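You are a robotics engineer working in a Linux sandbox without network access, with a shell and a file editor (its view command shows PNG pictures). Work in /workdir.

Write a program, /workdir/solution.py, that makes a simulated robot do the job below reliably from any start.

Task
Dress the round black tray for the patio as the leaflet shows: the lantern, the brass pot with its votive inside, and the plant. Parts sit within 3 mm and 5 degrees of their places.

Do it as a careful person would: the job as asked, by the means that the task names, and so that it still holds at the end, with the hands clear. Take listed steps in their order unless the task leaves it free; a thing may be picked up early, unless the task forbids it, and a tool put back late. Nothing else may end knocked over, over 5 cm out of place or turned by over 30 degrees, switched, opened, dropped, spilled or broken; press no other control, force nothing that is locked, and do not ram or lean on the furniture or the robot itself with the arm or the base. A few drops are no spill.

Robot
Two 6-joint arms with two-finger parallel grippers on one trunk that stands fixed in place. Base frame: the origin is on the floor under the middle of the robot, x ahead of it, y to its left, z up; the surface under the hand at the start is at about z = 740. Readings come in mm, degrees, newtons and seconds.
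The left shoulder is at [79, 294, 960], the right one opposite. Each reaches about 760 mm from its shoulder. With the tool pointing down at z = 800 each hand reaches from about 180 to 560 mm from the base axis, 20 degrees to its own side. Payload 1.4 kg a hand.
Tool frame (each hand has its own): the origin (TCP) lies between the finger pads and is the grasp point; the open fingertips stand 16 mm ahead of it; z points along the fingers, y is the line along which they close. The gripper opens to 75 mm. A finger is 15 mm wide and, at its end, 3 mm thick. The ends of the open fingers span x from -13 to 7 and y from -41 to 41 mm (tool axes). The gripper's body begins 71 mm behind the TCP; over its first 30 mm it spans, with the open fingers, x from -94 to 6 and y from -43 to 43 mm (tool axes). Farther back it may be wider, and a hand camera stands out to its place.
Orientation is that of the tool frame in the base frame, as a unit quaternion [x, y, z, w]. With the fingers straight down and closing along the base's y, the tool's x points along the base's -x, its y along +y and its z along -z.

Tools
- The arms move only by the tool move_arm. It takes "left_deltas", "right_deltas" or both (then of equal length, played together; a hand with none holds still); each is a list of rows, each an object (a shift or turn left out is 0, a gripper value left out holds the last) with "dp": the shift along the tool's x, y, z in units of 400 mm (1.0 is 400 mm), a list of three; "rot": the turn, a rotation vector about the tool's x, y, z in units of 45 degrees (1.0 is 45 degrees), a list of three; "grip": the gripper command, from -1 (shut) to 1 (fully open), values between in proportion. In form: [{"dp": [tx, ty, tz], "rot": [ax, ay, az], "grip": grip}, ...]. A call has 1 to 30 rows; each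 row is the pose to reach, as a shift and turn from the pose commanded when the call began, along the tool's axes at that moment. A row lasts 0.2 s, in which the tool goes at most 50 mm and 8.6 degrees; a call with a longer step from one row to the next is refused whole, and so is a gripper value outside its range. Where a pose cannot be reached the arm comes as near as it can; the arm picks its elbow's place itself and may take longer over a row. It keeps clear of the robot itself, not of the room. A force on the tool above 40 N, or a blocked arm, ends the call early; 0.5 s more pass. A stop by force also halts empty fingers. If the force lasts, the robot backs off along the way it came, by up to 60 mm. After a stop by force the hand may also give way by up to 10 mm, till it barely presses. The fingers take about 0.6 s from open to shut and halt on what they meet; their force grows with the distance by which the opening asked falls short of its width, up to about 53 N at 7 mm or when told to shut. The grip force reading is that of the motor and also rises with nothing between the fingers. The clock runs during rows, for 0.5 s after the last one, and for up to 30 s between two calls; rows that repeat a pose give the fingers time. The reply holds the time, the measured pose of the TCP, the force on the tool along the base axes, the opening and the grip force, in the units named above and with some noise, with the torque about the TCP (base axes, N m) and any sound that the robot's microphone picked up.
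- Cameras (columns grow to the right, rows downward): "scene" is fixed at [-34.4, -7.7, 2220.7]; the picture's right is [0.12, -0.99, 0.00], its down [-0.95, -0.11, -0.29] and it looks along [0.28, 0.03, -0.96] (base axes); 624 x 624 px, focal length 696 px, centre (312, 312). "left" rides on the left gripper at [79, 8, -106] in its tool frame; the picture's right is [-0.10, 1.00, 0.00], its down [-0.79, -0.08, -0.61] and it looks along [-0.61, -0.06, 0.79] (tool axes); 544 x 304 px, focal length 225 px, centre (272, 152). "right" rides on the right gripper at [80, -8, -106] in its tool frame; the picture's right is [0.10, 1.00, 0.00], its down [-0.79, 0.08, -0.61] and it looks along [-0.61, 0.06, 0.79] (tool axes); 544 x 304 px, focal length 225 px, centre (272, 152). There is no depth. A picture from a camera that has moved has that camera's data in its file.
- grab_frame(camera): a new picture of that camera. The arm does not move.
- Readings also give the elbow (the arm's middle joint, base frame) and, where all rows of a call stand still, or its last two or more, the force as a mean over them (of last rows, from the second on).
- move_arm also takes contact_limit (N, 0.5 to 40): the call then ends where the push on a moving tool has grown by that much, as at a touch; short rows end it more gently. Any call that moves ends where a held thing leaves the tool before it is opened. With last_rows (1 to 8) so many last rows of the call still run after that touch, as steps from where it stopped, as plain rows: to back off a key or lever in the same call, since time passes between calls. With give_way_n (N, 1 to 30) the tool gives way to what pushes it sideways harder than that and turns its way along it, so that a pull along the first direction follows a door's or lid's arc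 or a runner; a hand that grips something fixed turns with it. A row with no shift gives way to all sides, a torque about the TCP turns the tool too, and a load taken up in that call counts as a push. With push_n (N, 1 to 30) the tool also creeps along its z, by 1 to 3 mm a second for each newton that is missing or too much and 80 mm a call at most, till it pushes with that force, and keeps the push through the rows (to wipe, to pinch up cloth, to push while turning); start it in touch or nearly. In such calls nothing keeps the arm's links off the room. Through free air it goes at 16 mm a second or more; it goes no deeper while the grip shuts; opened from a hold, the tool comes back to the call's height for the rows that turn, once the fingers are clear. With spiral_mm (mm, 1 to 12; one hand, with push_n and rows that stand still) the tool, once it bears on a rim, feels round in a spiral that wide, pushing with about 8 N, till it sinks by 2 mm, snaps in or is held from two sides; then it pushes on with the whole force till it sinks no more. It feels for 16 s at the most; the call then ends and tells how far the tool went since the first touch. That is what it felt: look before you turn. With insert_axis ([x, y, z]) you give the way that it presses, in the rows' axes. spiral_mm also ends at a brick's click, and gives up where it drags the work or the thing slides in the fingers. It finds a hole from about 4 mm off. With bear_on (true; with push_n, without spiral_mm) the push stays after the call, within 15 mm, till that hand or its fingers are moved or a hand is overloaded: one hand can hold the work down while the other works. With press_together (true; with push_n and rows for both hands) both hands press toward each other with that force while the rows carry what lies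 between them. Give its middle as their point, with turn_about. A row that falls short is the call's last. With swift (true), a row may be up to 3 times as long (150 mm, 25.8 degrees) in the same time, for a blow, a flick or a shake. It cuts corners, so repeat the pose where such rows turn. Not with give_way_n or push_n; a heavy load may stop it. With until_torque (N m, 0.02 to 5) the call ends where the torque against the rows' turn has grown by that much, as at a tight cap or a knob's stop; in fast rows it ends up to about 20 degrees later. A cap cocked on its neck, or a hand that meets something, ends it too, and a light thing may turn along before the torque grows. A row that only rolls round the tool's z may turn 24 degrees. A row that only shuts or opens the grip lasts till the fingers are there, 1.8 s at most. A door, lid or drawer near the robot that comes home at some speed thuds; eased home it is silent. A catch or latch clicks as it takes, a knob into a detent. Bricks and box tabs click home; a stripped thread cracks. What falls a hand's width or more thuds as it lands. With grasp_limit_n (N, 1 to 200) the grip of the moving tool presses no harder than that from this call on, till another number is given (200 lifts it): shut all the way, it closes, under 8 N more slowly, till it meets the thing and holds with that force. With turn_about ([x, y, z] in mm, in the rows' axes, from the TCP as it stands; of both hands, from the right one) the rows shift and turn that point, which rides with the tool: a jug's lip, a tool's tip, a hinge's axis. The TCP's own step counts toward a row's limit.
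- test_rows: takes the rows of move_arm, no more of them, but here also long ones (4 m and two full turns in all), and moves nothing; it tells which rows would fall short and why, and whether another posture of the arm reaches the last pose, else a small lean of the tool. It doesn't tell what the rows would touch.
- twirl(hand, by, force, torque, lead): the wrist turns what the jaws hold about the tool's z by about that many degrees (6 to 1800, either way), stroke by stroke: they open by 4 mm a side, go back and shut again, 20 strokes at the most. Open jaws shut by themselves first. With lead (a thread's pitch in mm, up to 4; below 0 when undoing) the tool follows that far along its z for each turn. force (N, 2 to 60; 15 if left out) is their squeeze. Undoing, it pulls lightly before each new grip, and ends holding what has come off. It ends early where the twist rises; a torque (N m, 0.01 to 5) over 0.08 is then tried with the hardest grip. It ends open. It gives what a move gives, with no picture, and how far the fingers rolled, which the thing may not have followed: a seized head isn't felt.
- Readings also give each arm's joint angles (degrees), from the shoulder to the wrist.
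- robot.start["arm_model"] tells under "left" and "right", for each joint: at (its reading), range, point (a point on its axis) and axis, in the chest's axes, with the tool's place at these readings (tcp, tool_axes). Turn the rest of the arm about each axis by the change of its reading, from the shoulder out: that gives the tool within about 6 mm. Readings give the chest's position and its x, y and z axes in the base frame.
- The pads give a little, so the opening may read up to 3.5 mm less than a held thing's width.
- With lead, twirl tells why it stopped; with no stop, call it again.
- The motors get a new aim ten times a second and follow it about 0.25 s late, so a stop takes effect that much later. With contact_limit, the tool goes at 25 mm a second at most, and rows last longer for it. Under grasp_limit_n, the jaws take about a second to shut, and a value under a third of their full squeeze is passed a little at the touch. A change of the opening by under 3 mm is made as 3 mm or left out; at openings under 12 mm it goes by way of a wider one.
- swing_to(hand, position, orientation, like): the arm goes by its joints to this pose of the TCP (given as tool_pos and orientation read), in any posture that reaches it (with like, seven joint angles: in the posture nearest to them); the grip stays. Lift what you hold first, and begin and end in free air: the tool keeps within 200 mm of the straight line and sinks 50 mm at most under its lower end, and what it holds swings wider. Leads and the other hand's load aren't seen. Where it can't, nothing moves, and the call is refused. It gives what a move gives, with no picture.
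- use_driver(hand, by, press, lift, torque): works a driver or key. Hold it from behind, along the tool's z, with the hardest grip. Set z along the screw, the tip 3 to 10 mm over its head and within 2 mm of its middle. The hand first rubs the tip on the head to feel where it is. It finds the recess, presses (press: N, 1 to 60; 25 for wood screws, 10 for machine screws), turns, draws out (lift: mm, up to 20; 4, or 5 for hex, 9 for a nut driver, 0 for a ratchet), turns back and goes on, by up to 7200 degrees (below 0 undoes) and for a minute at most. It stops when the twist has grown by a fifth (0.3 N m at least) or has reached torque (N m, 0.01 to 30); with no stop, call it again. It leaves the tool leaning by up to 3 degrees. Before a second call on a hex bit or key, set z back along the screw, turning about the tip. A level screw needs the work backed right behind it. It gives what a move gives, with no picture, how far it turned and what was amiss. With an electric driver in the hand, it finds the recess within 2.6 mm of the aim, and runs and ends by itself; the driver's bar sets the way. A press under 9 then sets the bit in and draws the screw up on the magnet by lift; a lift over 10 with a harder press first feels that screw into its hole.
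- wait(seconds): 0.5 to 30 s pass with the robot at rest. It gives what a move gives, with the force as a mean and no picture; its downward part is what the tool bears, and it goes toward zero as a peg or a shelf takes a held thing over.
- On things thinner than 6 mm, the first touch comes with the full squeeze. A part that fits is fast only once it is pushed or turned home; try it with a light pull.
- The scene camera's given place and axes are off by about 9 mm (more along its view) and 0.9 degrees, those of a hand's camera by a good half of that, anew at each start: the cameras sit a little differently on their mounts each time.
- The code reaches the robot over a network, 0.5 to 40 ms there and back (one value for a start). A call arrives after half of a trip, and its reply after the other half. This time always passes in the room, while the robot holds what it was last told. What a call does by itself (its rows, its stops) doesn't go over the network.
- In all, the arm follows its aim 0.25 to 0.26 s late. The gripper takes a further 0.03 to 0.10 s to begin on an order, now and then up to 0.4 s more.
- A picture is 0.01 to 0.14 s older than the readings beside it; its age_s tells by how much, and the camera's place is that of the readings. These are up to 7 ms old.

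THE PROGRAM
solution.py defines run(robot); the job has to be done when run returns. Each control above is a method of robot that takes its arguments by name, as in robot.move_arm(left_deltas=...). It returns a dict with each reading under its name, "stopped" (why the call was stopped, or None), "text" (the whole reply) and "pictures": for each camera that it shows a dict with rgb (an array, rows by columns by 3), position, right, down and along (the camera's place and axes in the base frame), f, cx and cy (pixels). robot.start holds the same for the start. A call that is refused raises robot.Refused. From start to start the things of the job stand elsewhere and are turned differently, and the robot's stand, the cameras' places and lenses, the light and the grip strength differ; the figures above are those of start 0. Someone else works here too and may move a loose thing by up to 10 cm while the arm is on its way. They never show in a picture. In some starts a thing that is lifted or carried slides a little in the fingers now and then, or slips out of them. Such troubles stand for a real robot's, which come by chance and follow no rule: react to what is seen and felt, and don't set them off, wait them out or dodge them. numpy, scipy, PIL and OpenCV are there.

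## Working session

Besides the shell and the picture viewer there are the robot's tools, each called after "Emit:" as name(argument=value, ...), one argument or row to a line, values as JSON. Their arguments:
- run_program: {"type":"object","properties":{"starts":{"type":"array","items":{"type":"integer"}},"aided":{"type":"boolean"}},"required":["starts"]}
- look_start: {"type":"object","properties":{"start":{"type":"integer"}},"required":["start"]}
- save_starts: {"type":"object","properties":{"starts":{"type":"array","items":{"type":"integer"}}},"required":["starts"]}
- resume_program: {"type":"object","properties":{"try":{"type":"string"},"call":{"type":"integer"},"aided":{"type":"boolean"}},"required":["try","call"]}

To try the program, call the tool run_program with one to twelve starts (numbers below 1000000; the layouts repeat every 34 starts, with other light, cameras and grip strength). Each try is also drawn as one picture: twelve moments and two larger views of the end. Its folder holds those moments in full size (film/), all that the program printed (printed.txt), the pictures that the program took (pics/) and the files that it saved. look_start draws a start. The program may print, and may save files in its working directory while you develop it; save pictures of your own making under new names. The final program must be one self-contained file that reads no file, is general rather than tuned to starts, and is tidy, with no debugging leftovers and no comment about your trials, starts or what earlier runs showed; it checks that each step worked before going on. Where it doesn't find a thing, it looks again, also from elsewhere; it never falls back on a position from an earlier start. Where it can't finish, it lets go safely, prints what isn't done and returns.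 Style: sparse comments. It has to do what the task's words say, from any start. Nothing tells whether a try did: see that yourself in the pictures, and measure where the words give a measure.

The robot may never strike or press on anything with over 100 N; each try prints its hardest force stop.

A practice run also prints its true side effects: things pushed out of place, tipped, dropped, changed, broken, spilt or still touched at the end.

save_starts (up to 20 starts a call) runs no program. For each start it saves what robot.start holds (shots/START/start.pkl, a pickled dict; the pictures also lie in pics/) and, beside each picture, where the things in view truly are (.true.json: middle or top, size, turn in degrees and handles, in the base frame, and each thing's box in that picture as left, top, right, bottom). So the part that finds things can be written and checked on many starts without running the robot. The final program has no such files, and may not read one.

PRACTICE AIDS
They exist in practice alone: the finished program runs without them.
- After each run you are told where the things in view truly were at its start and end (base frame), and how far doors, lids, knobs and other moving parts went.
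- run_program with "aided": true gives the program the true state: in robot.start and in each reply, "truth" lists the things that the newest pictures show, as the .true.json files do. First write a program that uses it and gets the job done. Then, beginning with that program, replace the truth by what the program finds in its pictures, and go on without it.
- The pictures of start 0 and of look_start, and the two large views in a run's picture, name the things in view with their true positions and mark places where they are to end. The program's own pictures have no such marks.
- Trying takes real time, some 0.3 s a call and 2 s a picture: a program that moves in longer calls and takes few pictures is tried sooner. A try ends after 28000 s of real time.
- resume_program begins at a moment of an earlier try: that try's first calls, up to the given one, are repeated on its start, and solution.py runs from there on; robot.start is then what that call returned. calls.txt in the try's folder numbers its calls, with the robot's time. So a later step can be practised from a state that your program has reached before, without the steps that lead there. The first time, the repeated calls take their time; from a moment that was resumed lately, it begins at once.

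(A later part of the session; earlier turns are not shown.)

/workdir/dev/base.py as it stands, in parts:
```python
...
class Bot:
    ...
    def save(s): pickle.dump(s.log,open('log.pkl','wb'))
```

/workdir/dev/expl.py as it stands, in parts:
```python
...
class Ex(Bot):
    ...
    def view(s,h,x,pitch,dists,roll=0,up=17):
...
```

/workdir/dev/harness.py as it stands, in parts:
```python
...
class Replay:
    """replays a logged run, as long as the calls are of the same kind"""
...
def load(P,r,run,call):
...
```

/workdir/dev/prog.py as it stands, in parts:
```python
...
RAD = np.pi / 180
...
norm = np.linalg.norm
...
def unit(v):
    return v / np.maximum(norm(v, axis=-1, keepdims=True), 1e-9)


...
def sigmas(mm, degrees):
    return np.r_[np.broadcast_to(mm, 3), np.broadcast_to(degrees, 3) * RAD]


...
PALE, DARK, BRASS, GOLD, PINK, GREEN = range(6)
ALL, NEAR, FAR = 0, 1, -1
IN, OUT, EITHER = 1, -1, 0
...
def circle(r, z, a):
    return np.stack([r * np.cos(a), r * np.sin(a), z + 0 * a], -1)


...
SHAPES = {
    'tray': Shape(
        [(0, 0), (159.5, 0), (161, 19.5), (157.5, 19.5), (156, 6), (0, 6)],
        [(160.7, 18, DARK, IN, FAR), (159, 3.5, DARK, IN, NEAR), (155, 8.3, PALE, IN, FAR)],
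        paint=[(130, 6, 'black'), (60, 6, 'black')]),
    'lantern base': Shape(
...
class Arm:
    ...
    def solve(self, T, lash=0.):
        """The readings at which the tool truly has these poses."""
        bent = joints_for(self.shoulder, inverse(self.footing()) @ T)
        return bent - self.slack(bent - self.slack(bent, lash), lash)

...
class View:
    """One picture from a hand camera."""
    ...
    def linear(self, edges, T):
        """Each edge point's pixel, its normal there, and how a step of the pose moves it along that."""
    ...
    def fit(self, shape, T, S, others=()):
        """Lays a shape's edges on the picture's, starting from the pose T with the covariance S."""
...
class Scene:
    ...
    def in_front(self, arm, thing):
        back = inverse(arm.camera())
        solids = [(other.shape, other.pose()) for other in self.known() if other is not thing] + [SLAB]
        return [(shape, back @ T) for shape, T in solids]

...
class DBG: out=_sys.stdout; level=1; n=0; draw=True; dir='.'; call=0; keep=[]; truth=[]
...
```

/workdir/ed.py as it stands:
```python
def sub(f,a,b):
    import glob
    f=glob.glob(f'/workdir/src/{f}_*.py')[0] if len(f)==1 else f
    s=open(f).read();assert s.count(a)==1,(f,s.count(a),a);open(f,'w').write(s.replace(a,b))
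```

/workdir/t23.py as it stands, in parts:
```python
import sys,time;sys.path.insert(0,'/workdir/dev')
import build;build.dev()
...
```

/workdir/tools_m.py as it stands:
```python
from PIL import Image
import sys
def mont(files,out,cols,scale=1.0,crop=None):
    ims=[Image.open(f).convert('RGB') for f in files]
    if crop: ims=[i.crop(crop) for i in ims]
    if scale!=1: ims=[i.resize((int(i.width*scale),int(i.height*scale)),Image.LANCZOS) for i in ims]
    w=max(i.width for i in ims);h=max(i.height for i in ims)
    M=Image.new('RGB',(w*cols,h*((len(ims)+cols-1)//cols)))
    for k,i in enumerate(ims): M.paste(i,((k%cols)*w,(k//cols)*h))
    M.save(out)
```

```bash
cd /workdir && grep -v "^    \[" runs/017_start0/log.txt | grep -v choose | cut -c1-210 | head -150
```

```text
[237] look 1 right sprg:27/100 tray:24/67
[237]      | sprig true [ 203 -292  762] t90 y39 err [ 6.1 -0.8  2. ] t88.2
[237] leafy [0.85 0.88 0.   0.  ]
[239] look 2 right sprg:29/100 tray:57/98 leat:37/95
[239]      | sprig true [ 203 -292  762] t90 y39 err [ 6.  -0.8  1.9] t88.4
[241] look 3 right sprg:40/90
[241]      | sprig true [ 203 -292  762] t90 y39 err [ 5.9 -0.8  1.9] t88.4
[243] look 4 right sprg:44/95
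[243]      | sprig true [ 203 -292  762] t90 y39 err [ 5.9 -0.8  1.9] t88.4
[244] at grasp [ 0.26 -0.23 -0.17  0.01 -0.19  0.26]
[247] gripped sprig 36.7
[248] look 5 right sprg:52/96
[248]      | sprig true [ 203 -292  762] t90 y39 err [ 5.1 -0.   2.1] t88.9
[250] look 6 right sprg:52/88 blok:24/58
[250]      | sprig true [ 204 -292  806] t89 y39 err [ 5.3 -0.3  2.6] t87.8
[250] lifted sprig 36.5 [ 0.31  0.49  1.48 -0.21 -0.35  0.41]
[253] look 7 right sprg:52/81 leat:23/100 slee:39/87
[253]      | planter true [354 -41 794] t0 y0 err [ 6.1 -1.5 -1. ] t0.2 | sprig true [386 -13 925] t1 y141 err [ 4.8 -2.5 -0.3] t0.3
[256] look 8 left plar:252/91 sprg:36/72 tray:71/89 land:59/80 leat:18/67 potd:91/85 blok:94/91 sprg:14/93
[256]      | planter true [354 -41 794] t0 y0 err [ 6.1 -1.5 -1. ] t0.2 | sprig true [385 -13 924] t1 y141 err [ 6.7 -1.8  0.5] t0.8
[256] over [ 7.09  3.52 33.04] 0.76
[259] look 9 left plar:199/91 sprg:36/83 tray:54/91 potd:87/86 leat:29/97 land:102/86 lane:40/95 slee:55/49 sprg:18/100 sprg:14/86
[259]      | planter true [354 -41 794] t0 y0 err [ 6.1 -1.5 -1. ] t0.2 | sprig true [384 -13 922] t1 y141 err [ 7.6 -2.2  2.3] t0.7
[259] over [ 7.01  3.18 32.91] 0.74
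[261] look 10 left plar:201/89 sprg:34/79 tray:39/100 land:109/70 potd:93/95 leat:27/74 lane:29/100 slee:40/55 sprg:18/100 sprg:14/86
[261]      | planter true [354 -41 794] t0 y0 err [ 6.1 -1.5 -1. ] t0.2 | sprig true [384 -13 922] t1 y141 err [ 7.4 -2.3  2.4] t0.9
[261] over [ 6.77  3.01 32.95] 0.86
[263] look 11 left plar:201/88 sprg:32/97 tray:39/100 land:115/67 potd:92/97 leat:20/85 lane:29/100 slee:40/55
[263]      | planter true [354 -41 794] t0 y0 err [ 6.1 -1.5 -1. ] t0.2 | sprig true [383 -11 905] t0 y143 err [ 6.7 -2.5  0.1] t0.6
[263] over [ 6.62  5.46 13.72] 0.6
[265] look 12 left plar:193/89 sprg:30/93 tray:39/100 land:121/77 potd:90/96 leat:29/97 lane:29/100 slee:40/55
[265]      | planter true [354 -41 794] t0 y0 err [ 6.1 -1.5 -1. ] t0.2 | sprig true [377 -14 898] t0 y143 err [ 6.  -2.5 -0.4] t0.4
[265] over [-0.96  2.83  6.18] 0.36
[267] look 13 left plar:193/90 sprg:30/97 tray:39/100 land:125/78 potd:89/96 leat:30/93 lane:30/100 slee:39/62
[267]      | planter true [354 -41 794] t0 y0 err [ 6.1 -1.5 -1. ] t0.2 | sprig true [378 -16 895] t0 y143 err [ 5.7 -1.8  0.4] t0.3
[267] over [0.29 1.33 4.01] 0.33
[269] look 14 left plar:186/88 sprg:22/91 tray:39/100 land:126/80 potd:89/96 leat:30/97 lane:30/100 slee:38/66
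[269]      | planter true [354 -41 794] t0 y0 err [ 6.1 -1.5 -1. ] t0.2 | sprig true [378 -17 885] t0 y143 err [ 6.1 -2.   0.3] t0.2
[269] over [ 0.36 -0.33 -6.15] 0.18
[271] look 15 left plar:162/85 sprg:18/72 tray:40/100 land:126/74 potd:88/97 leat:30/90 lane:30/100 slee:37/86
[271]      | planter true [354 -41 794] t0 y0 err [ 6.1 -1.5 -1. ] t0.2 | sprig true [377 -17 877] t0 y143 err [ 6.7 -1.9 -0.5] t0.1
[271] over [  0.02   0.06 -14.9 ] 0.07
[274] look 16 left plar:161/87 tray:39/100 land:130/79 potd:87/95 leat:32/88 lane:30/100 slee:37/84
[274]      | planter true [354 -41 794] t0 y0 err [ 6.  -1.5 -1. ] t0.2 | sprig true [376 -18 858] t2 y143 err [ 7.8 -0.9 -0.6] t0.0
[274] planted [ -0.  -0. -34.] 0.0
[278] look 17 right sprg:40/100 blok:97/62 sprg:40/100 sprg:23/100
[278]      | sprig true [ 594 -375  763] t90 y6 err [ 5.2 -2.  -0.8] t89.7
[280] look 18 right sprg:40/100 sprg:44/91 sprg:32/81
[280]      | sprig true [ 594 -375  763] t90 y6 err [ 5.3 -2.1 -0.8] t89.7
[283] look 19 right sprg:42/93 blok:48/77 sprg:44/100
[283]      | sprig true [ 594 -375  763] t90 y6 err [ 5.4 -2.1 -0.8] t89.7
[285] look 20 right sprg:40/100 blok:33/85 sprg:47/83
[285]      | sprig true [ 594 -375  763] t90 y6 err [ 5.4 -2.1 -0.8] t89.7
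[286] at grasp [ 0.87 -0.95  0.85  0.13 -0.16 -0.25]
[289] gripped sprig 36.1
[290] look 21 right sprg:40/88 sprg:44/68
[290]      | sprig true [ 596 -375  762] t90 y6 err [ 5.7 -1.9  0.3] t89.7
[292] look 22 right sprg:41/100 blok:22/100 sprg:44/86
[292]      | sprig true [ 598 -376  810] t90 y6 err [ 5.8 -1.   0.1] t89.8
[292] lifted sprig 36.1 [ 1.08 -1.07  1.82  0.17  0.45 -0.61]
[295] look 23 right sprg:42/64 leat:19/63 slee:20/50
[295]      | planter true [354 -41 794] t0 y0 err [ 6.  -1.5 -0.9] t0.2 | sprig true [384 -72 928] t1 y115 err [ 7.4  0.4 -2.3] t0.3
[298] look 24 left plar:185/88 sprg:34/94 land:122/67 tray:32/75 potd:49/51 blok:102/93
[298]      | planter true [354 -41 794] t0 y0 err [ 6.  -1.5 -0.9] t0.2 | sprig true [383 -71 926] t0 y115 err [8.3 0.4 2.3] t1.7
[298] over [ 8.6  -2.47 36.72] 1.72
[301] look 25 left plar:251/88 sprg:34/79 tray:35/89 leat:22/100 potd:99/91 land:58/91 pott:25/76 lane:25/100 slee:34/41
[301]      | planter true [354 -41 794] t0 y0 err [ 6.  -1.5 -0.9] t0.2 | sprig true [382 -71 925] t0 y115 err [ 8.2 -1.3 -0.4] t0.2
[301] over [ 6.47 -5.85 33.03] 0.17
[303] look 26 left plar:239/84 sprg:36/89 tray:19/100 land:131/85 slee:28/29 blok:100/96
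[303]      | planter true [354 -41 794] t0 y0 err [ 6.  -1.5 -0.9] t0.2 | sprig true [381 -71 924] t0 y115 err [ 8.5 -1.8 -0.3] t0.2
[303] over [ 5.67 -6.45 32.13] 0.22
[305] look 27 left plar:232/84 sprg:32/88 tray:20/100 land:131/83 slee:28/39 blok:85/95
[305]      | planter true [354 -41 794] t0 y0 err [ 6.  -1.5 -0.9] t0.2 | sprig true [384 -70 907] t1 y115 err [ 6.1 -1.  -2.1] t1.4
[305] over [ 8.14 -4.76 13.33] 1.42
[307] look 28 left plar:232/84 sprg:34/85 tray:19/100 land:131/82 slee:29/34 blok:73/96
[307]      | planter true [354 -41 794] t0 y0 err [ 6.  -1.5 -0.9] t0.2 | sprig true [378 -64 900] t1 y115 err [ 6.  -1.7 -2.2] t0.4
[307] over [0.79 0.28 6.16] 0.4
[309] look 29 left plar:227/84 sprg:32/84 tray:19/95 land:131/84 slee:29/48 blok:69/96
[309]      | planter true [354 -41 794] t0 y0 err [ 6.  -1.5 -0.9] t0.2 | sprig true [377 -64 898] t1 y115 err [ 6.1 -1.2 -2.4] t0.1
[309] over [-0.54  0.82  3.96] 0.14
[311] look 30 left plar:227/83 sprg:32/75 tray:19/95 land:132/83 slee:29/41 blok:50/96
[311]      | planter true [354 -41 794] t0 y0 err [ 6.  -1.5 -0.9] t0.2 | sprig true [379 -63 892] t1 y115 err [ 6.3 -1.5 -2.9] t0.9
[311] over [ 2.7   1.44 -2.58] 0.94
[313] look 31 left plar:235/85 sprg:24/96 tray:19/100 land:132/83 slee:29/38 blok:32/97
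[313]      | planter true [354 -41 794] t0 y0 err [ 6.  -1.5 -0.9] t0.2 | sprig true [380 -60 892] t1 y116 err [ 6.4 -1.  -4. ] t0.8
[313] over [ 3.67  5.37 -3.67] 0.79
[316] look 32 left plar:215/51 tray:19/100 land:132/83 slee:29/34 blok:79/97
[316]      | planter true [354 -41 794] t0 y0 err [ 6.  -1.5 -0.9] t0.2 | sprig true [380 -60 892] t1 y116 err [  3.6  -6.2 -34.4] t0.0
[316] planted [ -0.  -0. -34.] 0.0
[320] look 33 right sprg:40/95 blok:85/79 tray:14/100 sprg:34/100
[320]      | sprig true [ 528 -315  763] t90 y-135 err [ 4.6 -2.   1. ] t88.7
[322] look 34 right sprg:40/95 blok:15/93 tray:53/87 sprg:28/96 lane:16/100
[322]      | sprig true [ 528 -315  763] t90 y-135 err [ 4.6 -2.   0.9] t88.8
[322] rearrange 1.51 True
[324] look 35 right sprg:44/95 blok:59/61 sprg:20/100
[324]      | sprig true [ 528 -315  763] t90 y-135 err [ 4.6 -2.   0.8] t88.8
[326] look 36 right sprg:50/100 blok:55/82 sprg:19/63
[326]      | sprig true [ 528 -315  763] t90 y-135 err [ 4.6 -2.   0.8] t88.8
[327] at grasp [-1.91  0.1  -2.4   0.06  0.38 -0.25]
[330] gripped sprig 5.5
[331] look 37 right blok:52/71 sprg:29/48
[331]      | sprig true [ 528 -316  762] t90 y-136 err [ 4.6 -1.   1.8] t88.8
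[333] look 38 right blok:55/84
[333]      | sprig true [ 530 -316  810] t90 y-136 err [ 4.8 -1.1  1.4] t89.1
[333] lifted sprig 5.5 [-1.09  1.12 -1.98 -0.16 -0.17 -0.33]
[339] look 39 right sprg:48/96 blok:54/80 tray:32/81 leat:32/97
[339]      | sprig true [ 274 -292  762] t90 y-10 err [ 5.1 -3.4  1.9] t88.9
[341] look 40 right sprg:40/100 tray:20/100 blok:76/75 leat:18/100 sprg:18/89
[341]      | sprig true [ 274 -292  762] t90 y-10 err [ 4.9 -2.5  2.1] t88.7
[343] look 41 right sprg:38/100 tray:67/91 blok:162/82 potd:24/67
[343]      | sprig true [ 274 -292  762] t90 y-10 err [ 4.7 -2.3  1.1] t89.4
[346] look 42 right sprg:40/95 blok:123/81 sprg:17/100
[346]      | sprig true [ 274 -292  762] t90 y-10 err [ 4.6 -2.2  1.2] t89.2
[348] look 43 right sprg:42/95 blok:138/83
[348]      | sprig true [ 274 -292  762] t90 y-10 err [ 4.6 -2.2  1.2] t89.1
[349] at grasp [-0.81  0.78  0.13  0.11 -0.11  0.18]
[352] gripped sprig 37.8
[353] look 44 right sprg:50/96 blok:119/82
[353]      | sprig true [ 273 -292  762] t90 y-10 err [ 5.3 -1.3  1.6] t89.5
[355] look 45 right sprg:52/96 blok:161/80
[355]      | sprig true [ 274 -292  807] t90 y-10 err [ 4.8 -1.1  2.1] t89.2
[355] lifted sprig 37.8 [ 0.37 -0.2   0.23  0.19  0.15  0.08]
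[358] look 46 right plar:83/61 sprg:52/54 tray:18/89 leat:34/100 potd:47/66 land:14/100 slee:48/44
[358]      | planter true [354 -41 794] t0 y0 err [ 6.  -1.4 -0.9] t0.2 | sprig true [326 -15 921] t1 y135 err [ 4.5 -1.7 -0. ] t1.0
[360] look 47 left plar:168/61 sprg:29/41 tray:83/99 land:95/84 potd:83/98 lane:26/100 slee:22/82
[360]      | planter true [354 -41 794] t0 y0 err [ 6.  -1.4 -0.9] t0.2 | sprig true [326 -13 921] t1 y135 err [ 4.5 -3.7 -0. ] t1.0
[360] over [-6.64  1.11 29.41] 0.99
[362] look 48 left plar:195/73 sprg:34/76 tray:32/62 potd:77/92 land:32/100 lane:35/89 slee:52/38 sprg:14/100
[362]      | planter true [354 -41 794] t0 y0 err [ 6.  -1.4 -0.9] t0.2 | sprig true [326 -13 921] t1 y136 err [ 6.8 -2.2 -1.9] t1.1
[362] over [-4.44  2.58 27.6 ] 1.09
[364] look 49 left plar:185/90 sprg:34/91 tray:73/93 potd:103/90 land:59/100 leat:24/96 slee:37/43
[364]      | planter true [354 -41 794] t0 y0 err [ 6.  -1.4 -0.9] t0.2 | sprig true [326 -13 921] t1 y136 err [ 6.9 -2.2 -1.8] t1.2
[364] over [-4.43  2.55 27.66] 1.15
[366] look 50 left plar:171/89 sprg:32/78 tray:73/93 potd:103/93 land:59/95 leat:24/96 slee:37/49
[366]      | planter true [354 -41 794] t0 y0 err [ 6.  -1.4 -0.9] t0.2 | sprig true [326 -13 906] t0 y135 err [ 6.1 -1.2 -1.5] t0.8
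[366] over [-4.04  3.53 12.95] 0.82
[368] look 51 left plar:171/91 sprg:30/67 tray:73/90 potd:104/93 land:61/95 leat:24/100 slee:37/49
[368]      | planter true [354 -41 794] t0 y0 err [ 6.  -1.4 -0.9] t0.2 | sprig true [330 -16 901] t1 y135 err [ 6.1 -1.8 -1.7] t0.6
[368] over [0.48 0.51 7.73] 0.63
[370] look 52 left plar:169/92 sprg:28/75 tray:72/94 potd:104/94 land:61/95 leat:24/100 slee:37/57
[370]      | planter true [354 -41 794] t0 y0 err [ 6.  -1.4 -0.9] t0.2 | sprig true [330 -17 897] t2 y135 err [ 5.9 -0.8 -1.6] t0.1
[370] over [-0.33  0.94  3.8 ] 0.1
[372] look 53 left plar:159/90 sprg:22/55 tray:72/93 potd:104/88 land:61/97 leat:24/96 slee:37/49
[372]      | planter true [354 -41 794] t0 y0 err [ 6.  -1.4 -0.9] t0.2 | sprig true [330 -17 888] t2 y135 err [ 6.3 -1.2 -1.3] t0.2
[372] over [ 0.19  0.24 -4.9 ] 0.24
[374] look 54 left plar:145/88 sprg:16/50 tray:72/93 potd:105/93 land:63/94 leat:24/100 slee:37/43
[374]      | planter true [354 -41 794] t0 y0 err [ 6.  -1.4 -0.9] t0.2 | sprig true [330 -17 877] t2 y136 err [ 5.9 -1.7 -1.4] t0.2
[374] over [ -0.47   0.2  -15.93] 0.21
[377] look 55 left plar:159/87 tray:73/92 potd:107/92 land:66/86 leat:24/100 slee:37/49
[377]      | planter true [354 -41 794] t0 y0 err [ 5.9 -1.4 -0.9] t0.2 | sprig true [331 -19 858] t3 y136 err [ 5.3  0.3 -0.4] t0.0
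```

View /workdir/runs/017_start0/film.png

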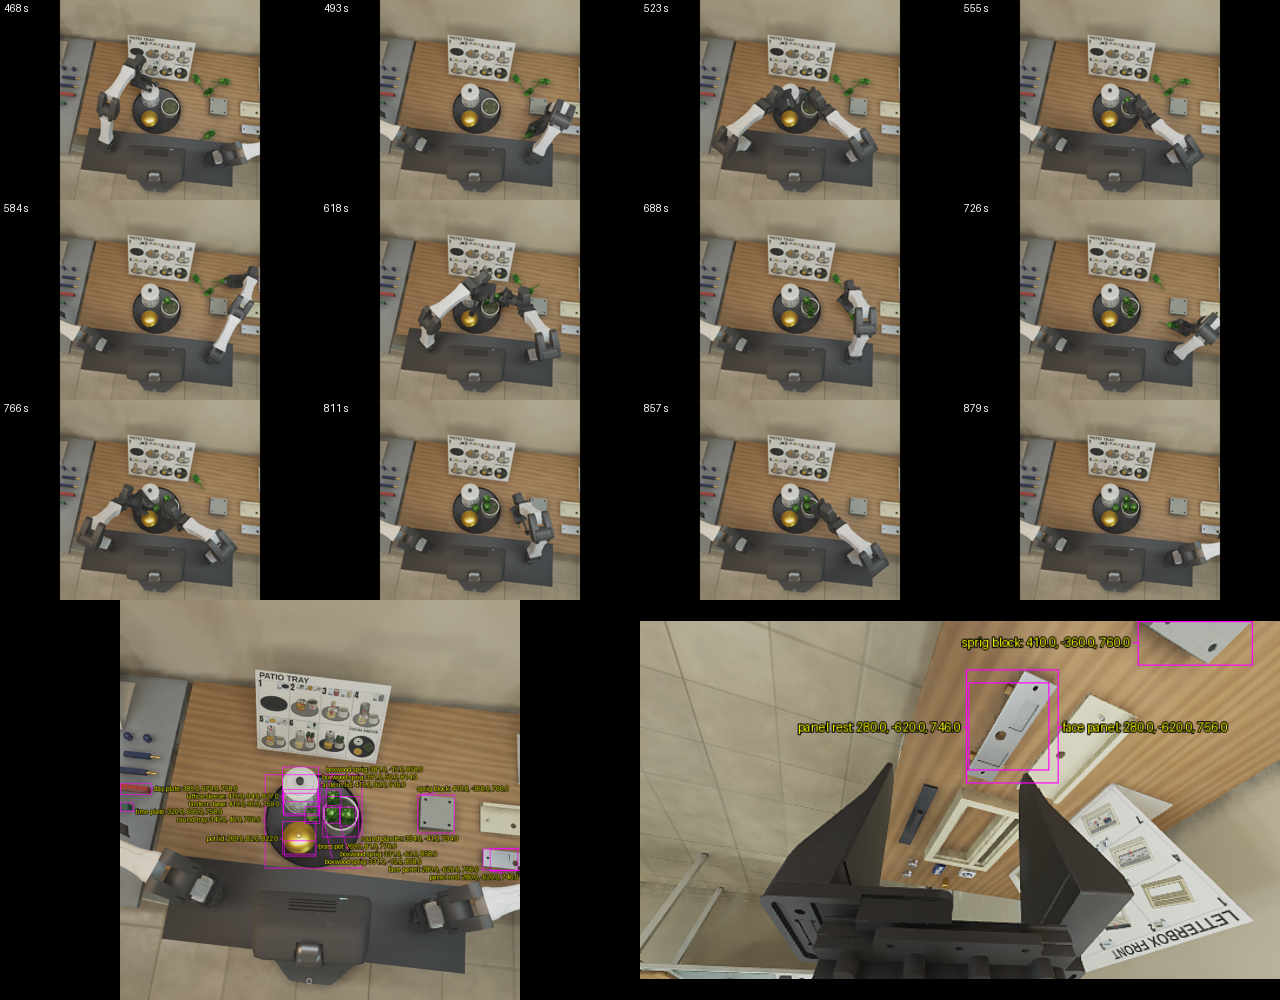

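```bash
cd /workdir && grep -E "play r|over|planted" runs/017_start0/log.txt | cut -c1-190 | sed -n '8,200p' | grep -B1 -E "over|planted" | grep -v "^--"; python -c "
from tools_m import mont
mont(['runs/017_start0/v%03d.jpg'%k for k in (13,29,30,31,52,53)],'pics/a.png',3,1.0,(330,0,830,330))"
```

```text
[256] over [ 7.09  3.52 33.04] 0.76
[259] over [ 7.01  3.18 32.91] 0.74
[261] over [ 6.77  3.01 32.95] 0.86
    [262] play r 19 q [ 44.29   1.64 131.09 -10.91  -3.9    1.5 ] err [ 0.07 -0.1  -0.16  0.18 -0.22 -0.09] way [ 1  1  1 -1  1 -1]
[263] over [ 6.62  5.46 13.72] 0.6
    [264] play r 11 q [ 43.94   0.88 133.37 -12.42  -3.29   1.6 ] err [-0.03  0.08  0.06 -0.4   0.24 -0.09] way [-1 -1  1 -1  1  1]
[265] over [-0.96  2.83  6.18] 0.36
    [266] play r 5 q [ 43.8    1.29 133.88 -13.21  -3.8    1.5 ] err [ 0.01  0.02  0.03 -0.22  0.29 -0.02] way [-1  1  1 -1 -1 -1]
[267] over [0.29 1.33 4.01] 0.33
    [268] play r 10 q [ 43.9    2.61 135.11 -15.6   -4.1    1.6 ] err [ 0.17  0.01  0.17 -0.35 -0.2  -0.09] way [ 0  1  1 -1 -1  1]
[269] over [ 0.36 -0.33 -6.15] 0.18
    [270] play r 10 q [ 43.92   3.83 136.38 -18.31  -3.69   1.8 ] err [ 0.08 -0.19  0.02  0.    0.11  0.09] way [ 0  1  1 -1  1  1]
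[271] over [  0.02   0.06 -14.9 ] 0.07
    [273] play r 13 q [ 44.48  -8.2  140.81 -10.69  -4.11   1.9 ] err [-0.15  0.12 -0.02 -0.03  0.24 -0.08] way [ 1 -1  1  1 -1  1]
[274] planted [ -0.  -0. -34.] 0.0
    [294] play r 54 q [ 19.34  -3.2  138.81 -17.49  46.42 -23.2 ] err [-0.1  -0.01 -0.16  0.17  0.2  -0.11] way [ 1  1  1 -1  1 -1]
[298] over [ 8.6  -2.47 36.72] 1.72
[301] over [ 6.47 -5.85 33.03] 0.17
[303] over [ 5.67 -6.45 32.13] 0.22
    [304] play r 18 q [ 19.7    0.18 141.61 -24.    46.11 -22.9 ] err [-0.14  0.09  0.15 -0.48  0.37  0.25] way [ 1  1  1 -1 -1  1]
[305] over [ 8.14 -4.76 13.33] 1.42
    [306] play r 10 q [ 20.94   0.97 142.69 -25.91  45.39 -21.5 ] err [ 0.03  0.14  0.11 -0.55  0.17 -0.11] way [ 1  1  1 -1 -1  1]
[307] over [0.79 0.28 6.16] 0.4
    [308] play r 5 q [ 20.59   1.31 143.29 -27.2   45.49 -20.8 ] err [-0.06 -0.17  0.11 -0.21 -0.03  0.25] way [-1  1  1 -1  1  1]
[309] over [-0.54  0.82  3.96] 0.14
    [310] play r 10 q [ 20.48   3.08 144.24 -30.78  45.97 -20.9 ] err [ 0.21 -0.2  -0.17 -0.44  0.05 -0.13] way [-1  1  1 -1  1  0]
[311] over [ 2.7   1.44 -2.58] 0.94
    [312] play r 13 q [ 20.39   4.81 145.23 -36.09  47.3  -20.  ] err [ 0.24 -0.74 -0.41 -1.76  0.99  0.27] way [-1  1  1 -1  1  1]
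[313] over [ 3.67  5.37 -3.67] 0.79
    [315] play r 13 q [ 13.07  -3.73 148.09 -25.5   53.6  -25.9 ] err [ 0.23 -0.07  0.22 -0.16 -0.32  0.27] way [-1 -1  1  1  1 -1]
[316] planted [ -0.  -0. -34.] 0.0
    [357] play r 52 q [ 54.4   -3.71 126.16  10.17 -18.    16.3 ] err [-0.11  0.04  0.01  0.6   0.16 -0.05] way [ 1  1  1 -1  1 -1]
[360] over [-6.64  1.11 29.41] 0.99
[362] over [-4.44  2.58 27.6 ] 1.09
[364] over [-4.43  2.55 27.66] 1.15
    [365] play r 15 q [ 54.89  -2.89 129.94   4.43 -18.81  16.7 ] err [-0.06  0.06 -0.25  0.1  -0.08  0.11] way [ 1  1  1 -1 -1  1]
[366] over [-4.04  3.53 12.95] 0.82
    [367] play r 9 q [ 53.03  -3.03 131.77   1.69 -16.99  15.9 ] err [ 0.21 -0.19 -0.2   0.15 -0.19  0.18] way [-1  0  1 -1  1 -1]
[368] over [0.48 0.51 7.73] 0.63
    [369] play r 6 q [ 52.68  -2.69 132.56   0.47 -16.21  16.2 ] err [ 0.15 -0.13  0.11 -0.26 -0.07  0.21] way [-1  1  1 -1  1  1]
[370] over [-0.33  0.94  3.8 ] 0.1
    [371] play r 10 q [ 52.63  -1.66 133.79  -1.8  -16.19  15.9 ] err [ 0.12 -0.04 -0.2   0.17 -0.15 -0.2 ] way [-1  1  1 -1  1 -1]
[372] over [ 0.19  0.24 -4.9 ] 0.24
    [373] play r 11 q [ 52.4  -0.5 135.6  -4.9 -15.7  16.1] err [-0.1  -0.15  0.2  -0.19  0.31 -0.  ] way [-1  1  1 -1  1  1]
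[374] over [ -0.47   0.2  -15.93] 0.21
    [376] play r 13 q [ 55.09 -11.39 137.2    4.9  -17.6   18.1 ] err [-0.24  0.09 -0.09  0.14  0.25  0.16] way [ 1 -1  1  1 -1  1]
[377] planted [  0.    -0.01 -34.  ] 0.0
    [418] play r 18 q [ 43.31 -16.52 146.07  -6.91  -3.1    1.6 ] err [ 0.15  0.02  0.3  -0.75 -0.07 -0.01] way [ 1  1  1 -1  0  1]
[419] over [-3.68 -4.19 12.04] 0.42
    [420] play r 9 q [ 43.31 -14.01 145.54  -8.53  -3.09   1.4 ] err [-0.11 -0.08  0.08 -0.01  0.06 -0.26] way [ 1  1 -1 -1  0  0]
[421] over [ 0.33 -0.92  5.89] 0.13
    [422] play r 5 q [ 43.42 -13.48 146.08  -9.81  -3.09   1.6 ] err [-0.02  0.05  0.1  -0.4   0.07 -0.05] way [ 1  1  1 -1  0  1]
[423] over [0.83 0.67 3.26] 0.25
    [424] play r 9 q [ 43.22 -12.26 147.39 -12.21  -3.19   1.5 ] err [-0.24 -0.06  0.01 -0.06  0.01 -0.18] way [ 0  1  1 -1 -1  0]
[425] over [ 0.33  0.15 -5.53] 0.14
    [426] play r 10 q [ 43.28 -10.66 149.01 -15.59  -3.21   1.7 ] err [-0.01 -0.11  0.15 -0.31  0.05  0.  ] way [ 0  1  1 -1  0  1]
[427] over [  0.51   0.36 -15.46] 0.26
    [429] play r 13 q [ 43.68 -24.95 151.09  -3.39  -3.51   1.9 ] err [-0.13  0.06 -0.02 -0.02 -0.03  0.06] way [ 1 -1  1  1 -1  1]
[430] planted [  0.   0. -34.] 0.0
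```

View /workdir/pics/a.png

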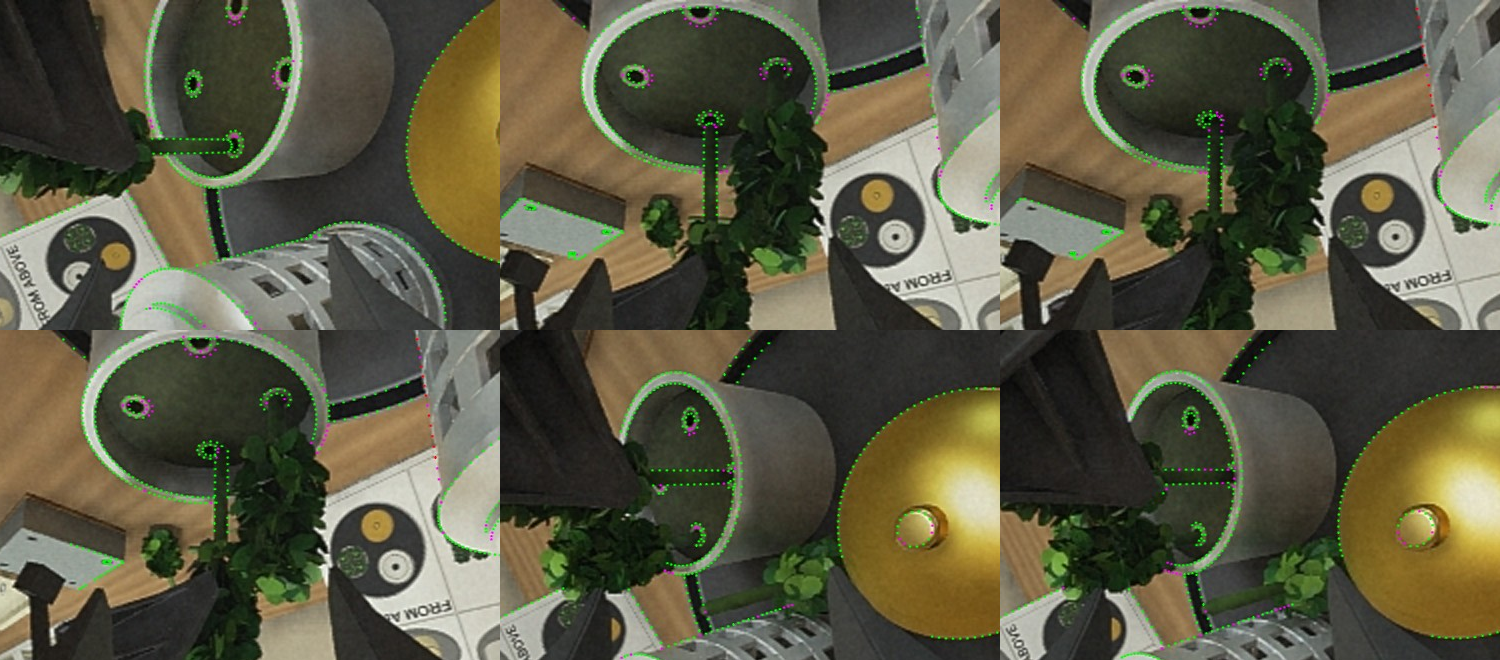

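```bash
cd /workdir && cat > t24.py <<'E'
import re,numpy as np,sys
np.set_printoptions(precision=2,suppress=True,linewidth=200)
R=[]
for run in sys.argv[1:]:
    for l in open(f'runs/{run}/log.txt'):
        m=re.match(r'\s+\[(\d+)\] play (\w) (\d+) q \[(.*?)\] err \[(.*?)\] way \[(.*?)\]',l)
        if m: R.append((run+m[2],int(m[3]),*[np.array(m[k].split(),float) for k in(4,5,6)]))
for j in range(6):
    same=[];opp=[];alle=[]
    for a,b in zip(R,R[1:]):
        if a[0]==b[0] and abs(a[2]-b[2]).max()<8 and abs(b[3]).max()<1 and abs(a[3]).max()<1:
            alle.append((b[3][j],b[4][j],abs(a[2][j]-b[2][j])))
            if a[4][j]*b[4][j]>0: same.append((a[3][j],b[3][j]))
            elif a[4][j]*b[4][j]<0: opp.append((a[3][j],b[3][j]))
    e=np.array(alle);k=e[:,1]!=0
    print(j,'rms',e[k,0].std().round(2),'overshoot',(e[k,0]*e[k,1]).mean().round(2),'same',len(same),np.corrcoef(np.array(same).T)[0,1].round(2),'opp',len(opp),np.corrcoef(np.array(opp).T)[0,1].round(2),
      'by travel',[ (e[k&(e[:,2]>=lo)&(e[:,2]<hi),0].std().round(2)) for lo,hi in((0,.15),(.15,.5),(.5,1.5),(1.5,9))])
E
python t24.py 011_start0 012_start0 013_start0 017_start0
```

```text
0 rms 0.15 overshoot 0.0 same 42 0.43 opp 18 0.18 by travel [np.float64(0.14), np.float64(0.16), np.float64(0.1), np.float64(0.0)]
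1 rms 0.16 overshoot -0.04 same 51 0.19 opp 40 -0.34 by travel [np.float64(nan), np.float64(0.18), np.float64(0.18), np.float64(0.14)]
2 rms 0.27 overshoot -0.0 same 60 -0.08 opp 36 0.0 by travel [np.float64(0.0), np.float64(0.16), np.float64(0.24), np.float64(0.29)]
3 rms 0.3 overshoot 0.05 same 59 0.2 opp 37 -0.01 by travel [np.float64(nan), np.float64(0.06), np.float64(0.31), np.float64(0.3)]
4 rms 0.15 overshoot -0.03 same 39 0.42 opp 17 0.26 by travel [np.float64(0.13), np.float64(0.15), np.float64(0.13), np.float64(0.0)]
5 rms 0.14 overshoot 0.06 same 20 0.14 opp 30 0.02 by travel [np.float64(0.04), np.float64(0.14), np.float64(0.17), np.float64(nan)]
numpy/_core/_methods.py:222: RuntimeWarning: Degrees of freedom <= 0 for slice
  ret = _var(a, axis=axis, dtype=dtype, out=out, ddof=ddof,
numpy/_core/_methods.py:180: RuntimeWarning: invalid value encountered in divide
  arrmean = um.true_divide(arrmean, div, out=arrmean,
numpy/_core/_methods.py:214: RuntimeWarning: invalid value encountered in scalar divide
  ret = ret.dtype.type(ret / rcount)
```

```bash
cd /workdir && python - <<'E'
import pickle,cv2,numpy as np
L=pickle.load(open('runs/017_start0/log.pkl','rb'))
P=[r['pictures'][k['camera']]['rgb'] for n,k,r in L if n=='grab_frame']
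print(len(P))
ims=[]
for k,(x,y) in ((8,(220,20)),(9,(200,0)),(25,(200,0)),(29,(200,0))):
    im=P[k-1][y:y+110,x:x+150].astype(np.float32)/255
    ims.append(cv2.resize(np.uint8(255*im**.6),None,fx=5,fy=5,interpolation=cv2.INTER_CUBIC))
cv2.imwrite('pics/a.png',np.vstack([np.hstack(ims[:2]),np.hstack(ims[2:])])[...,::-1])
E
```

```text
75
```

View /workdir/pics/a.png

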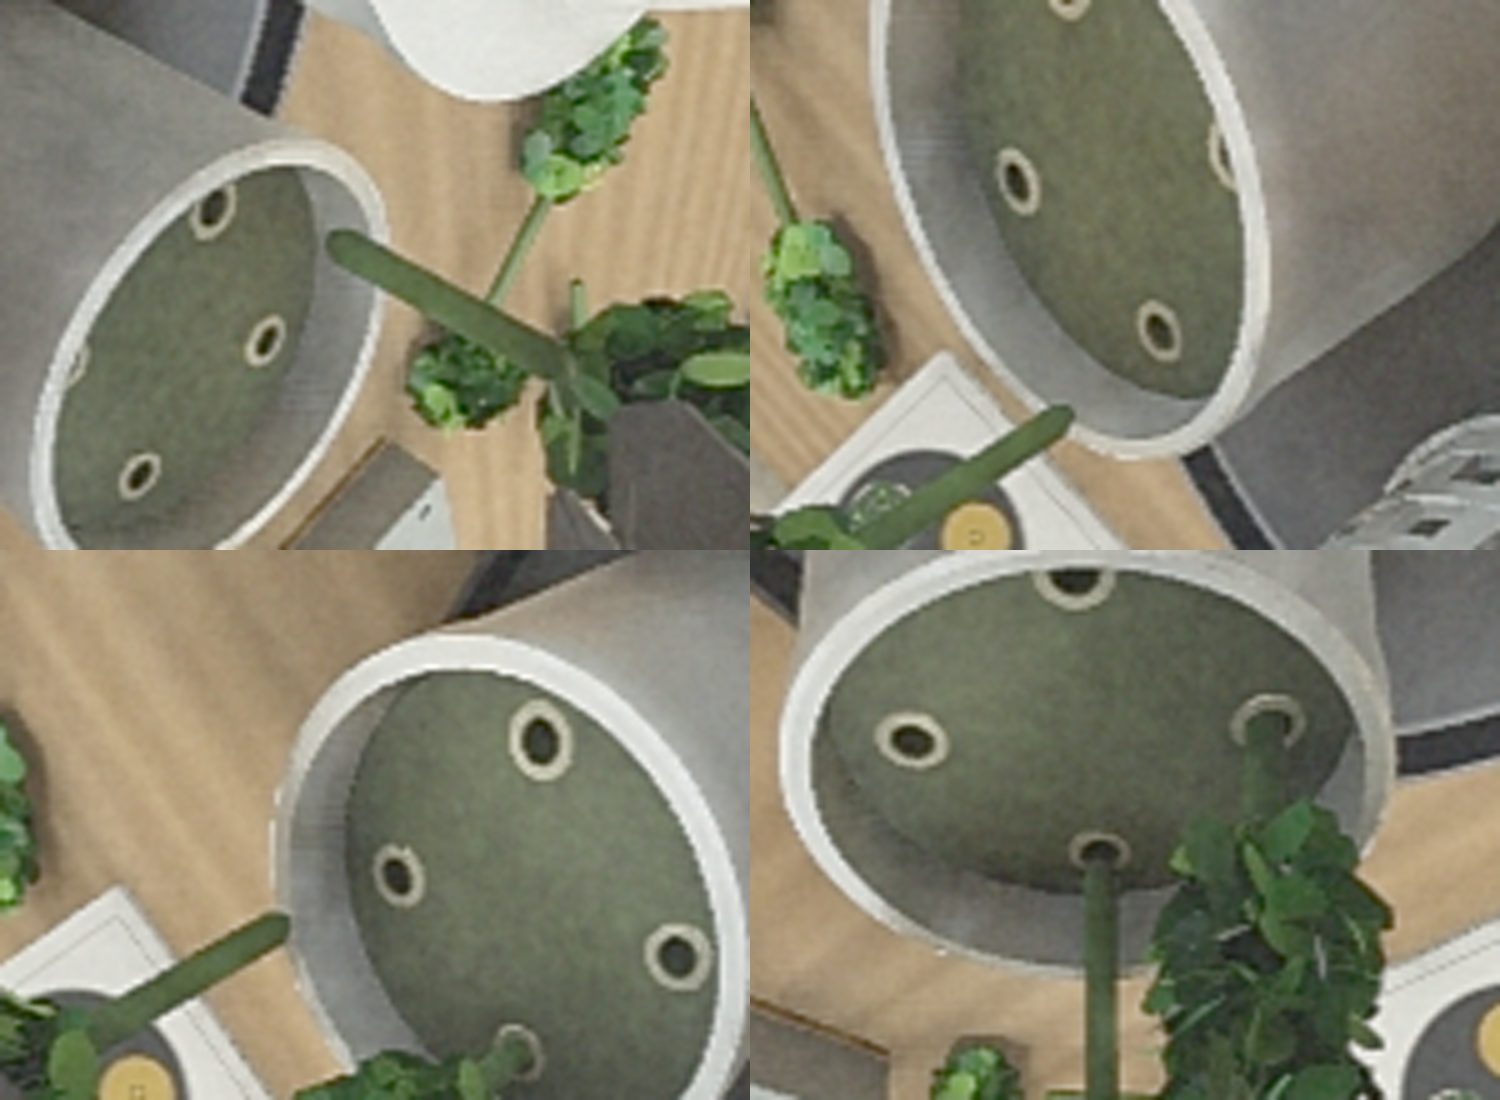

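```bash
cd /workdir && mkdir -p tmp && cat > t25.py <<'E'
import sys,os,pickle;sys.path.insert(0,'/workdir/dev');sys.path.insert(0,'/workdir')
import prog as P,harness as H,exp_plant
from prog import *
os.chdir('tmp');P.DBG.draw=False;keep=[]
old=P.dbg_view
def dv(job,view,when,first=()):
    old(job,view,when,first)
    if when=='after':
        keep.append((view.rgb,view.free,view.depth,view.camera,{t.name+str(job.sprigs.index(t) if t in job.sprigs else ''):(f.T,f.count,f.match,job.in_front(view.arm,t),t.holder is not None) for t,f in view.fits.items() if f}))
P.dbg_view=dv
exp_plant.run(H.Replay('/workdir/runs/017_start0'))
names={id(s):n for n,s in SHAPES.items()}
keep=[(a,b,c,d,{k:(v[0],v[1],v[2],[(names[id(s)],T) for s,T in v[3] if id(s) in names],v[4]) for k,v in e.items()}) for a,b,c,d,e in keep]
pickle.dump(keep,open('views017.pkl','wb'));print(len(keep))
E
python t25.py; cat > t26.py <<'E'
import sys,os,pickle;sys.path.insert(0,'/workdir/dev')
from prog import *
from scipy.optimize import least_squares
K=pickle.load(open('tmp/views017.pkl','rb'))
class A:
    def camera(s): return np.eye(4)
V=[]
for k,(rgb,free,depth,cam,f) in enumerate(K):
    if 'planter' in f and f['planter'][1]>160 and f['planter'][2]>.7 and (not V or norm(V[-1][1][:3,3]-f['planter'][0][:3,3])>10):
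        v=View(rgb,A());v.free,v.depth=free,depth;V.append((v,f['planter'][0],[(SHAPES[n],T) for n,T in f['planter'][3]]))
print(len(V))
sh=SHAPES['planter']
def rings(p): return [(p[4],96.7,PALE,IN,ALL),(p[5],p[6],PALE,OUT,ALL)]+[(r,z,PALE,side,ALL,x,y) for x,y,z in circle(p[0],p[1],(45+90*np.arange(4))*RAD) for r,side in((p[2],IN),(p[3],OUT))]
p=np.array([33.5,78,7.2,4.4,56.6,51.1,96.6])
for it in range(4):
    sh.rings=rings(p);Hs=np.zeros((7,7));bs=np.zeros(7);ms=[]
    for v,T,o in V:
        f=v.fit(sh,T,np.diag(sigmas(1.5,.8)**2),o);ms.append(f.match)
        e=f.edges;uv,n,G=v.linear(e,f.T);B=np.zeros((len(e),7))
        hole=e[:,2]<90;hc=circle(p[0],p[1],(45+90*np.arange(4))*RAD);c=hc[norm(e[:,None,:3]-hc,axis=2).argmin(1)]*hole[:,None]
        gl=G[:,:3]@f.T[:3,:3];out=unit((e[:,:3]-c)*[1,1,0]);dr=(gl*out).sum(1)
        B[:,0]=hole*(gl*unit(c*[1,1,0])).sum(1);B[:,1]=hole*gl[:,2];B[:,2]=hole*(e[:,7]==IN)*dr;B[:,3]=hole*(e[:,7]==OUT)*dr
        B[:,5]=~hole*(e[:,7]==OUT)*dr;B[:,6]=~hole*(e[:,7]==OUT)*gl[:,2]
        J=np.c_[G,B];Hh=J.T@(J*f.weight[:,None]);b=J.T@(f.weight*f.d);Ai=np.linalg.inv(Hh[:6,:6]+np.diag(sigmas(3,2)**-2))
        Hs+=Hh[6:,6:]-Hh[6:,:6]@Ai@Hh[:6,6:];bs+=b[6:]-Hh[6:,:6]@Ai@b[:6]
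    p+=np.linalg.solve(Hs+np.eye(7),bs);print(p,np.mean(ms))
E
python t26.py
```

```text
75
8
[34.32 78.04  7.09  4.04 56.6  51.13 96.64] 0.864146217705448
[34.5  78.1   7.07  4.04 56.6  51.15 96.65] 0.9327509567533564
[34.56 78.11  7.06  4.05 56.6  51.14 96.64] 0.9344241935070323
[34.58 78.12  7.06  4.05 56.6  51.15 96.64] 0.9334850246313612
```

```bash
cd /workdir && cat > t27.py <<'E'
import sys,os,pickle;sys.path.insert(0,'/workdir/dev')
from prog import *
K=pickle.load(open('tmp/views017.pkl','rb'))
class A:
    def camera(s): return np.eye(4)
V=[]
for k,(rgb,free,depth,cam,f) in enumerate(K):
    if 'block' in f and f['block'][1]>100 and f['block'][2]>.5 and (not V or norm(V[-1][1][:3,3]-f['block'][0][:3,3])>10):
        v=View(rgb,A());v.free,v.depth=free,depth;V.append((v,f['block'][0],[(SHAPES[n],T) for n,T in f['block'][3]]))
print(len(V))
sh=SHAPES['block']
def rings(p): return [(p[2],z,PALE,OUT,ALL,x,y) for x,y,z in circle(p[0],p[1],(45+90*np.arange(4))*RAD)]
p=np.array([59.5,40,4.6])
for it in range(5):
    sh.rings=rings(p);Hs=np.zeros((3,3));bs=np.zeros(3);ms=[]
    for v,T,o in V:
        f=v.fit(sh,T,np.diag(sigmas(2.5,1)**2),o);ms.append(f.match)
        e=f.edges;uv,n,G=v.linear(e,f.T);B=np.zeros((len(e),3))
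        hole=e[:,7]==OUT;hc=circle(p[0],p[1],(45+90*np.arange(4))*RAD);c=hc[norm(e[:,None,:3]-hc,axis=2).argmin(1)]*hole[:,None]
        gl=G[:,:3]@f.T[:3,:3];out=unit((e[:,:3]-c)*[1,1,0]);dr=(gl*out).sum(1)
        B[:,0]=hole*(gl*unit(c*[1,1,0])).sum(1);B[:,1]=hole*gl[:,2];B[:,2]=hole*dr
        J=np.c_[G,B];Hh=J.T@(J*f.weight[:,None]);b=J.T@(f.weight*f.d);Ai=np.linalg.inv(Hh[:6,:6]+np.diag(sigmas(3,2)**-2))
        Hs+=Hh[6:,6:]-Hh[6:,:6]@Ai@Hh[:6,6:];bs+=b[6:]-Hh[6:,:6]@Ai@b[:6]
    p+=np.linalg.solve(Hs+np.eye(3),bs);print(p,np.mean(ms))
E
python t27.py
```

```text
10
[58.54 40.04  4.41] 0.8336092210456787
[57.68 40.11  4.35] 0.8557951555761922
[56.77 40.01  4.26] 0.9213532151628355
[56.58 39.98  4.3 ] 0.9992000000000001
[56.55 39.97  4.3 ] 0.9982740740740741
```

```bash
cd /workdir && python - <<'E'
from ed import sub
sub('b',"HOLES = circle(33.5, 78.,","HOLES = circle(34.6, 78.1,")
sub('b',"SOCKETS = circle(59.5,","SOCKETS = circle(56.6,")
sub('b',"((7.2, IN), (4.4, OUT))","((7.05, IN), (4.05, OUT))")
sub('b',"rings=[(4.6, z","rings=[(4.3, z")
import json,numpy as np
from PIL import Image
ims=[]
for i in (14,11,10,33,31,3):
    T=json.load(open(f'shots/{i}/pics/000_scene.true.json'))['things']
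    print(i,[(t['centre'],t['yaw']) for t in T if 'leaflet' in t['name']])
    b=np.array([t['box'] for t in T if 'sprig' in t['name'] and 'box' in t]);c=(b[:,:2].min(0)+b[:,2:].max(0))//2
    ims.append(Image.open(f'shots/{i}/pics/000_scene.png').crop((c[0]-110,c[1]-100,c[0]+90,c[1]+100)).resize((500,500),Image.LANCZOS))
M=Image.new('RGB',(1500,1000))
for k,i in enumerate(ims): M.paste(i,(k%3*500,k//3*500))
M.save('pics/a.png')
E
```

```text
14 []
11 []
10 []
33 []
31 []
3 []
```

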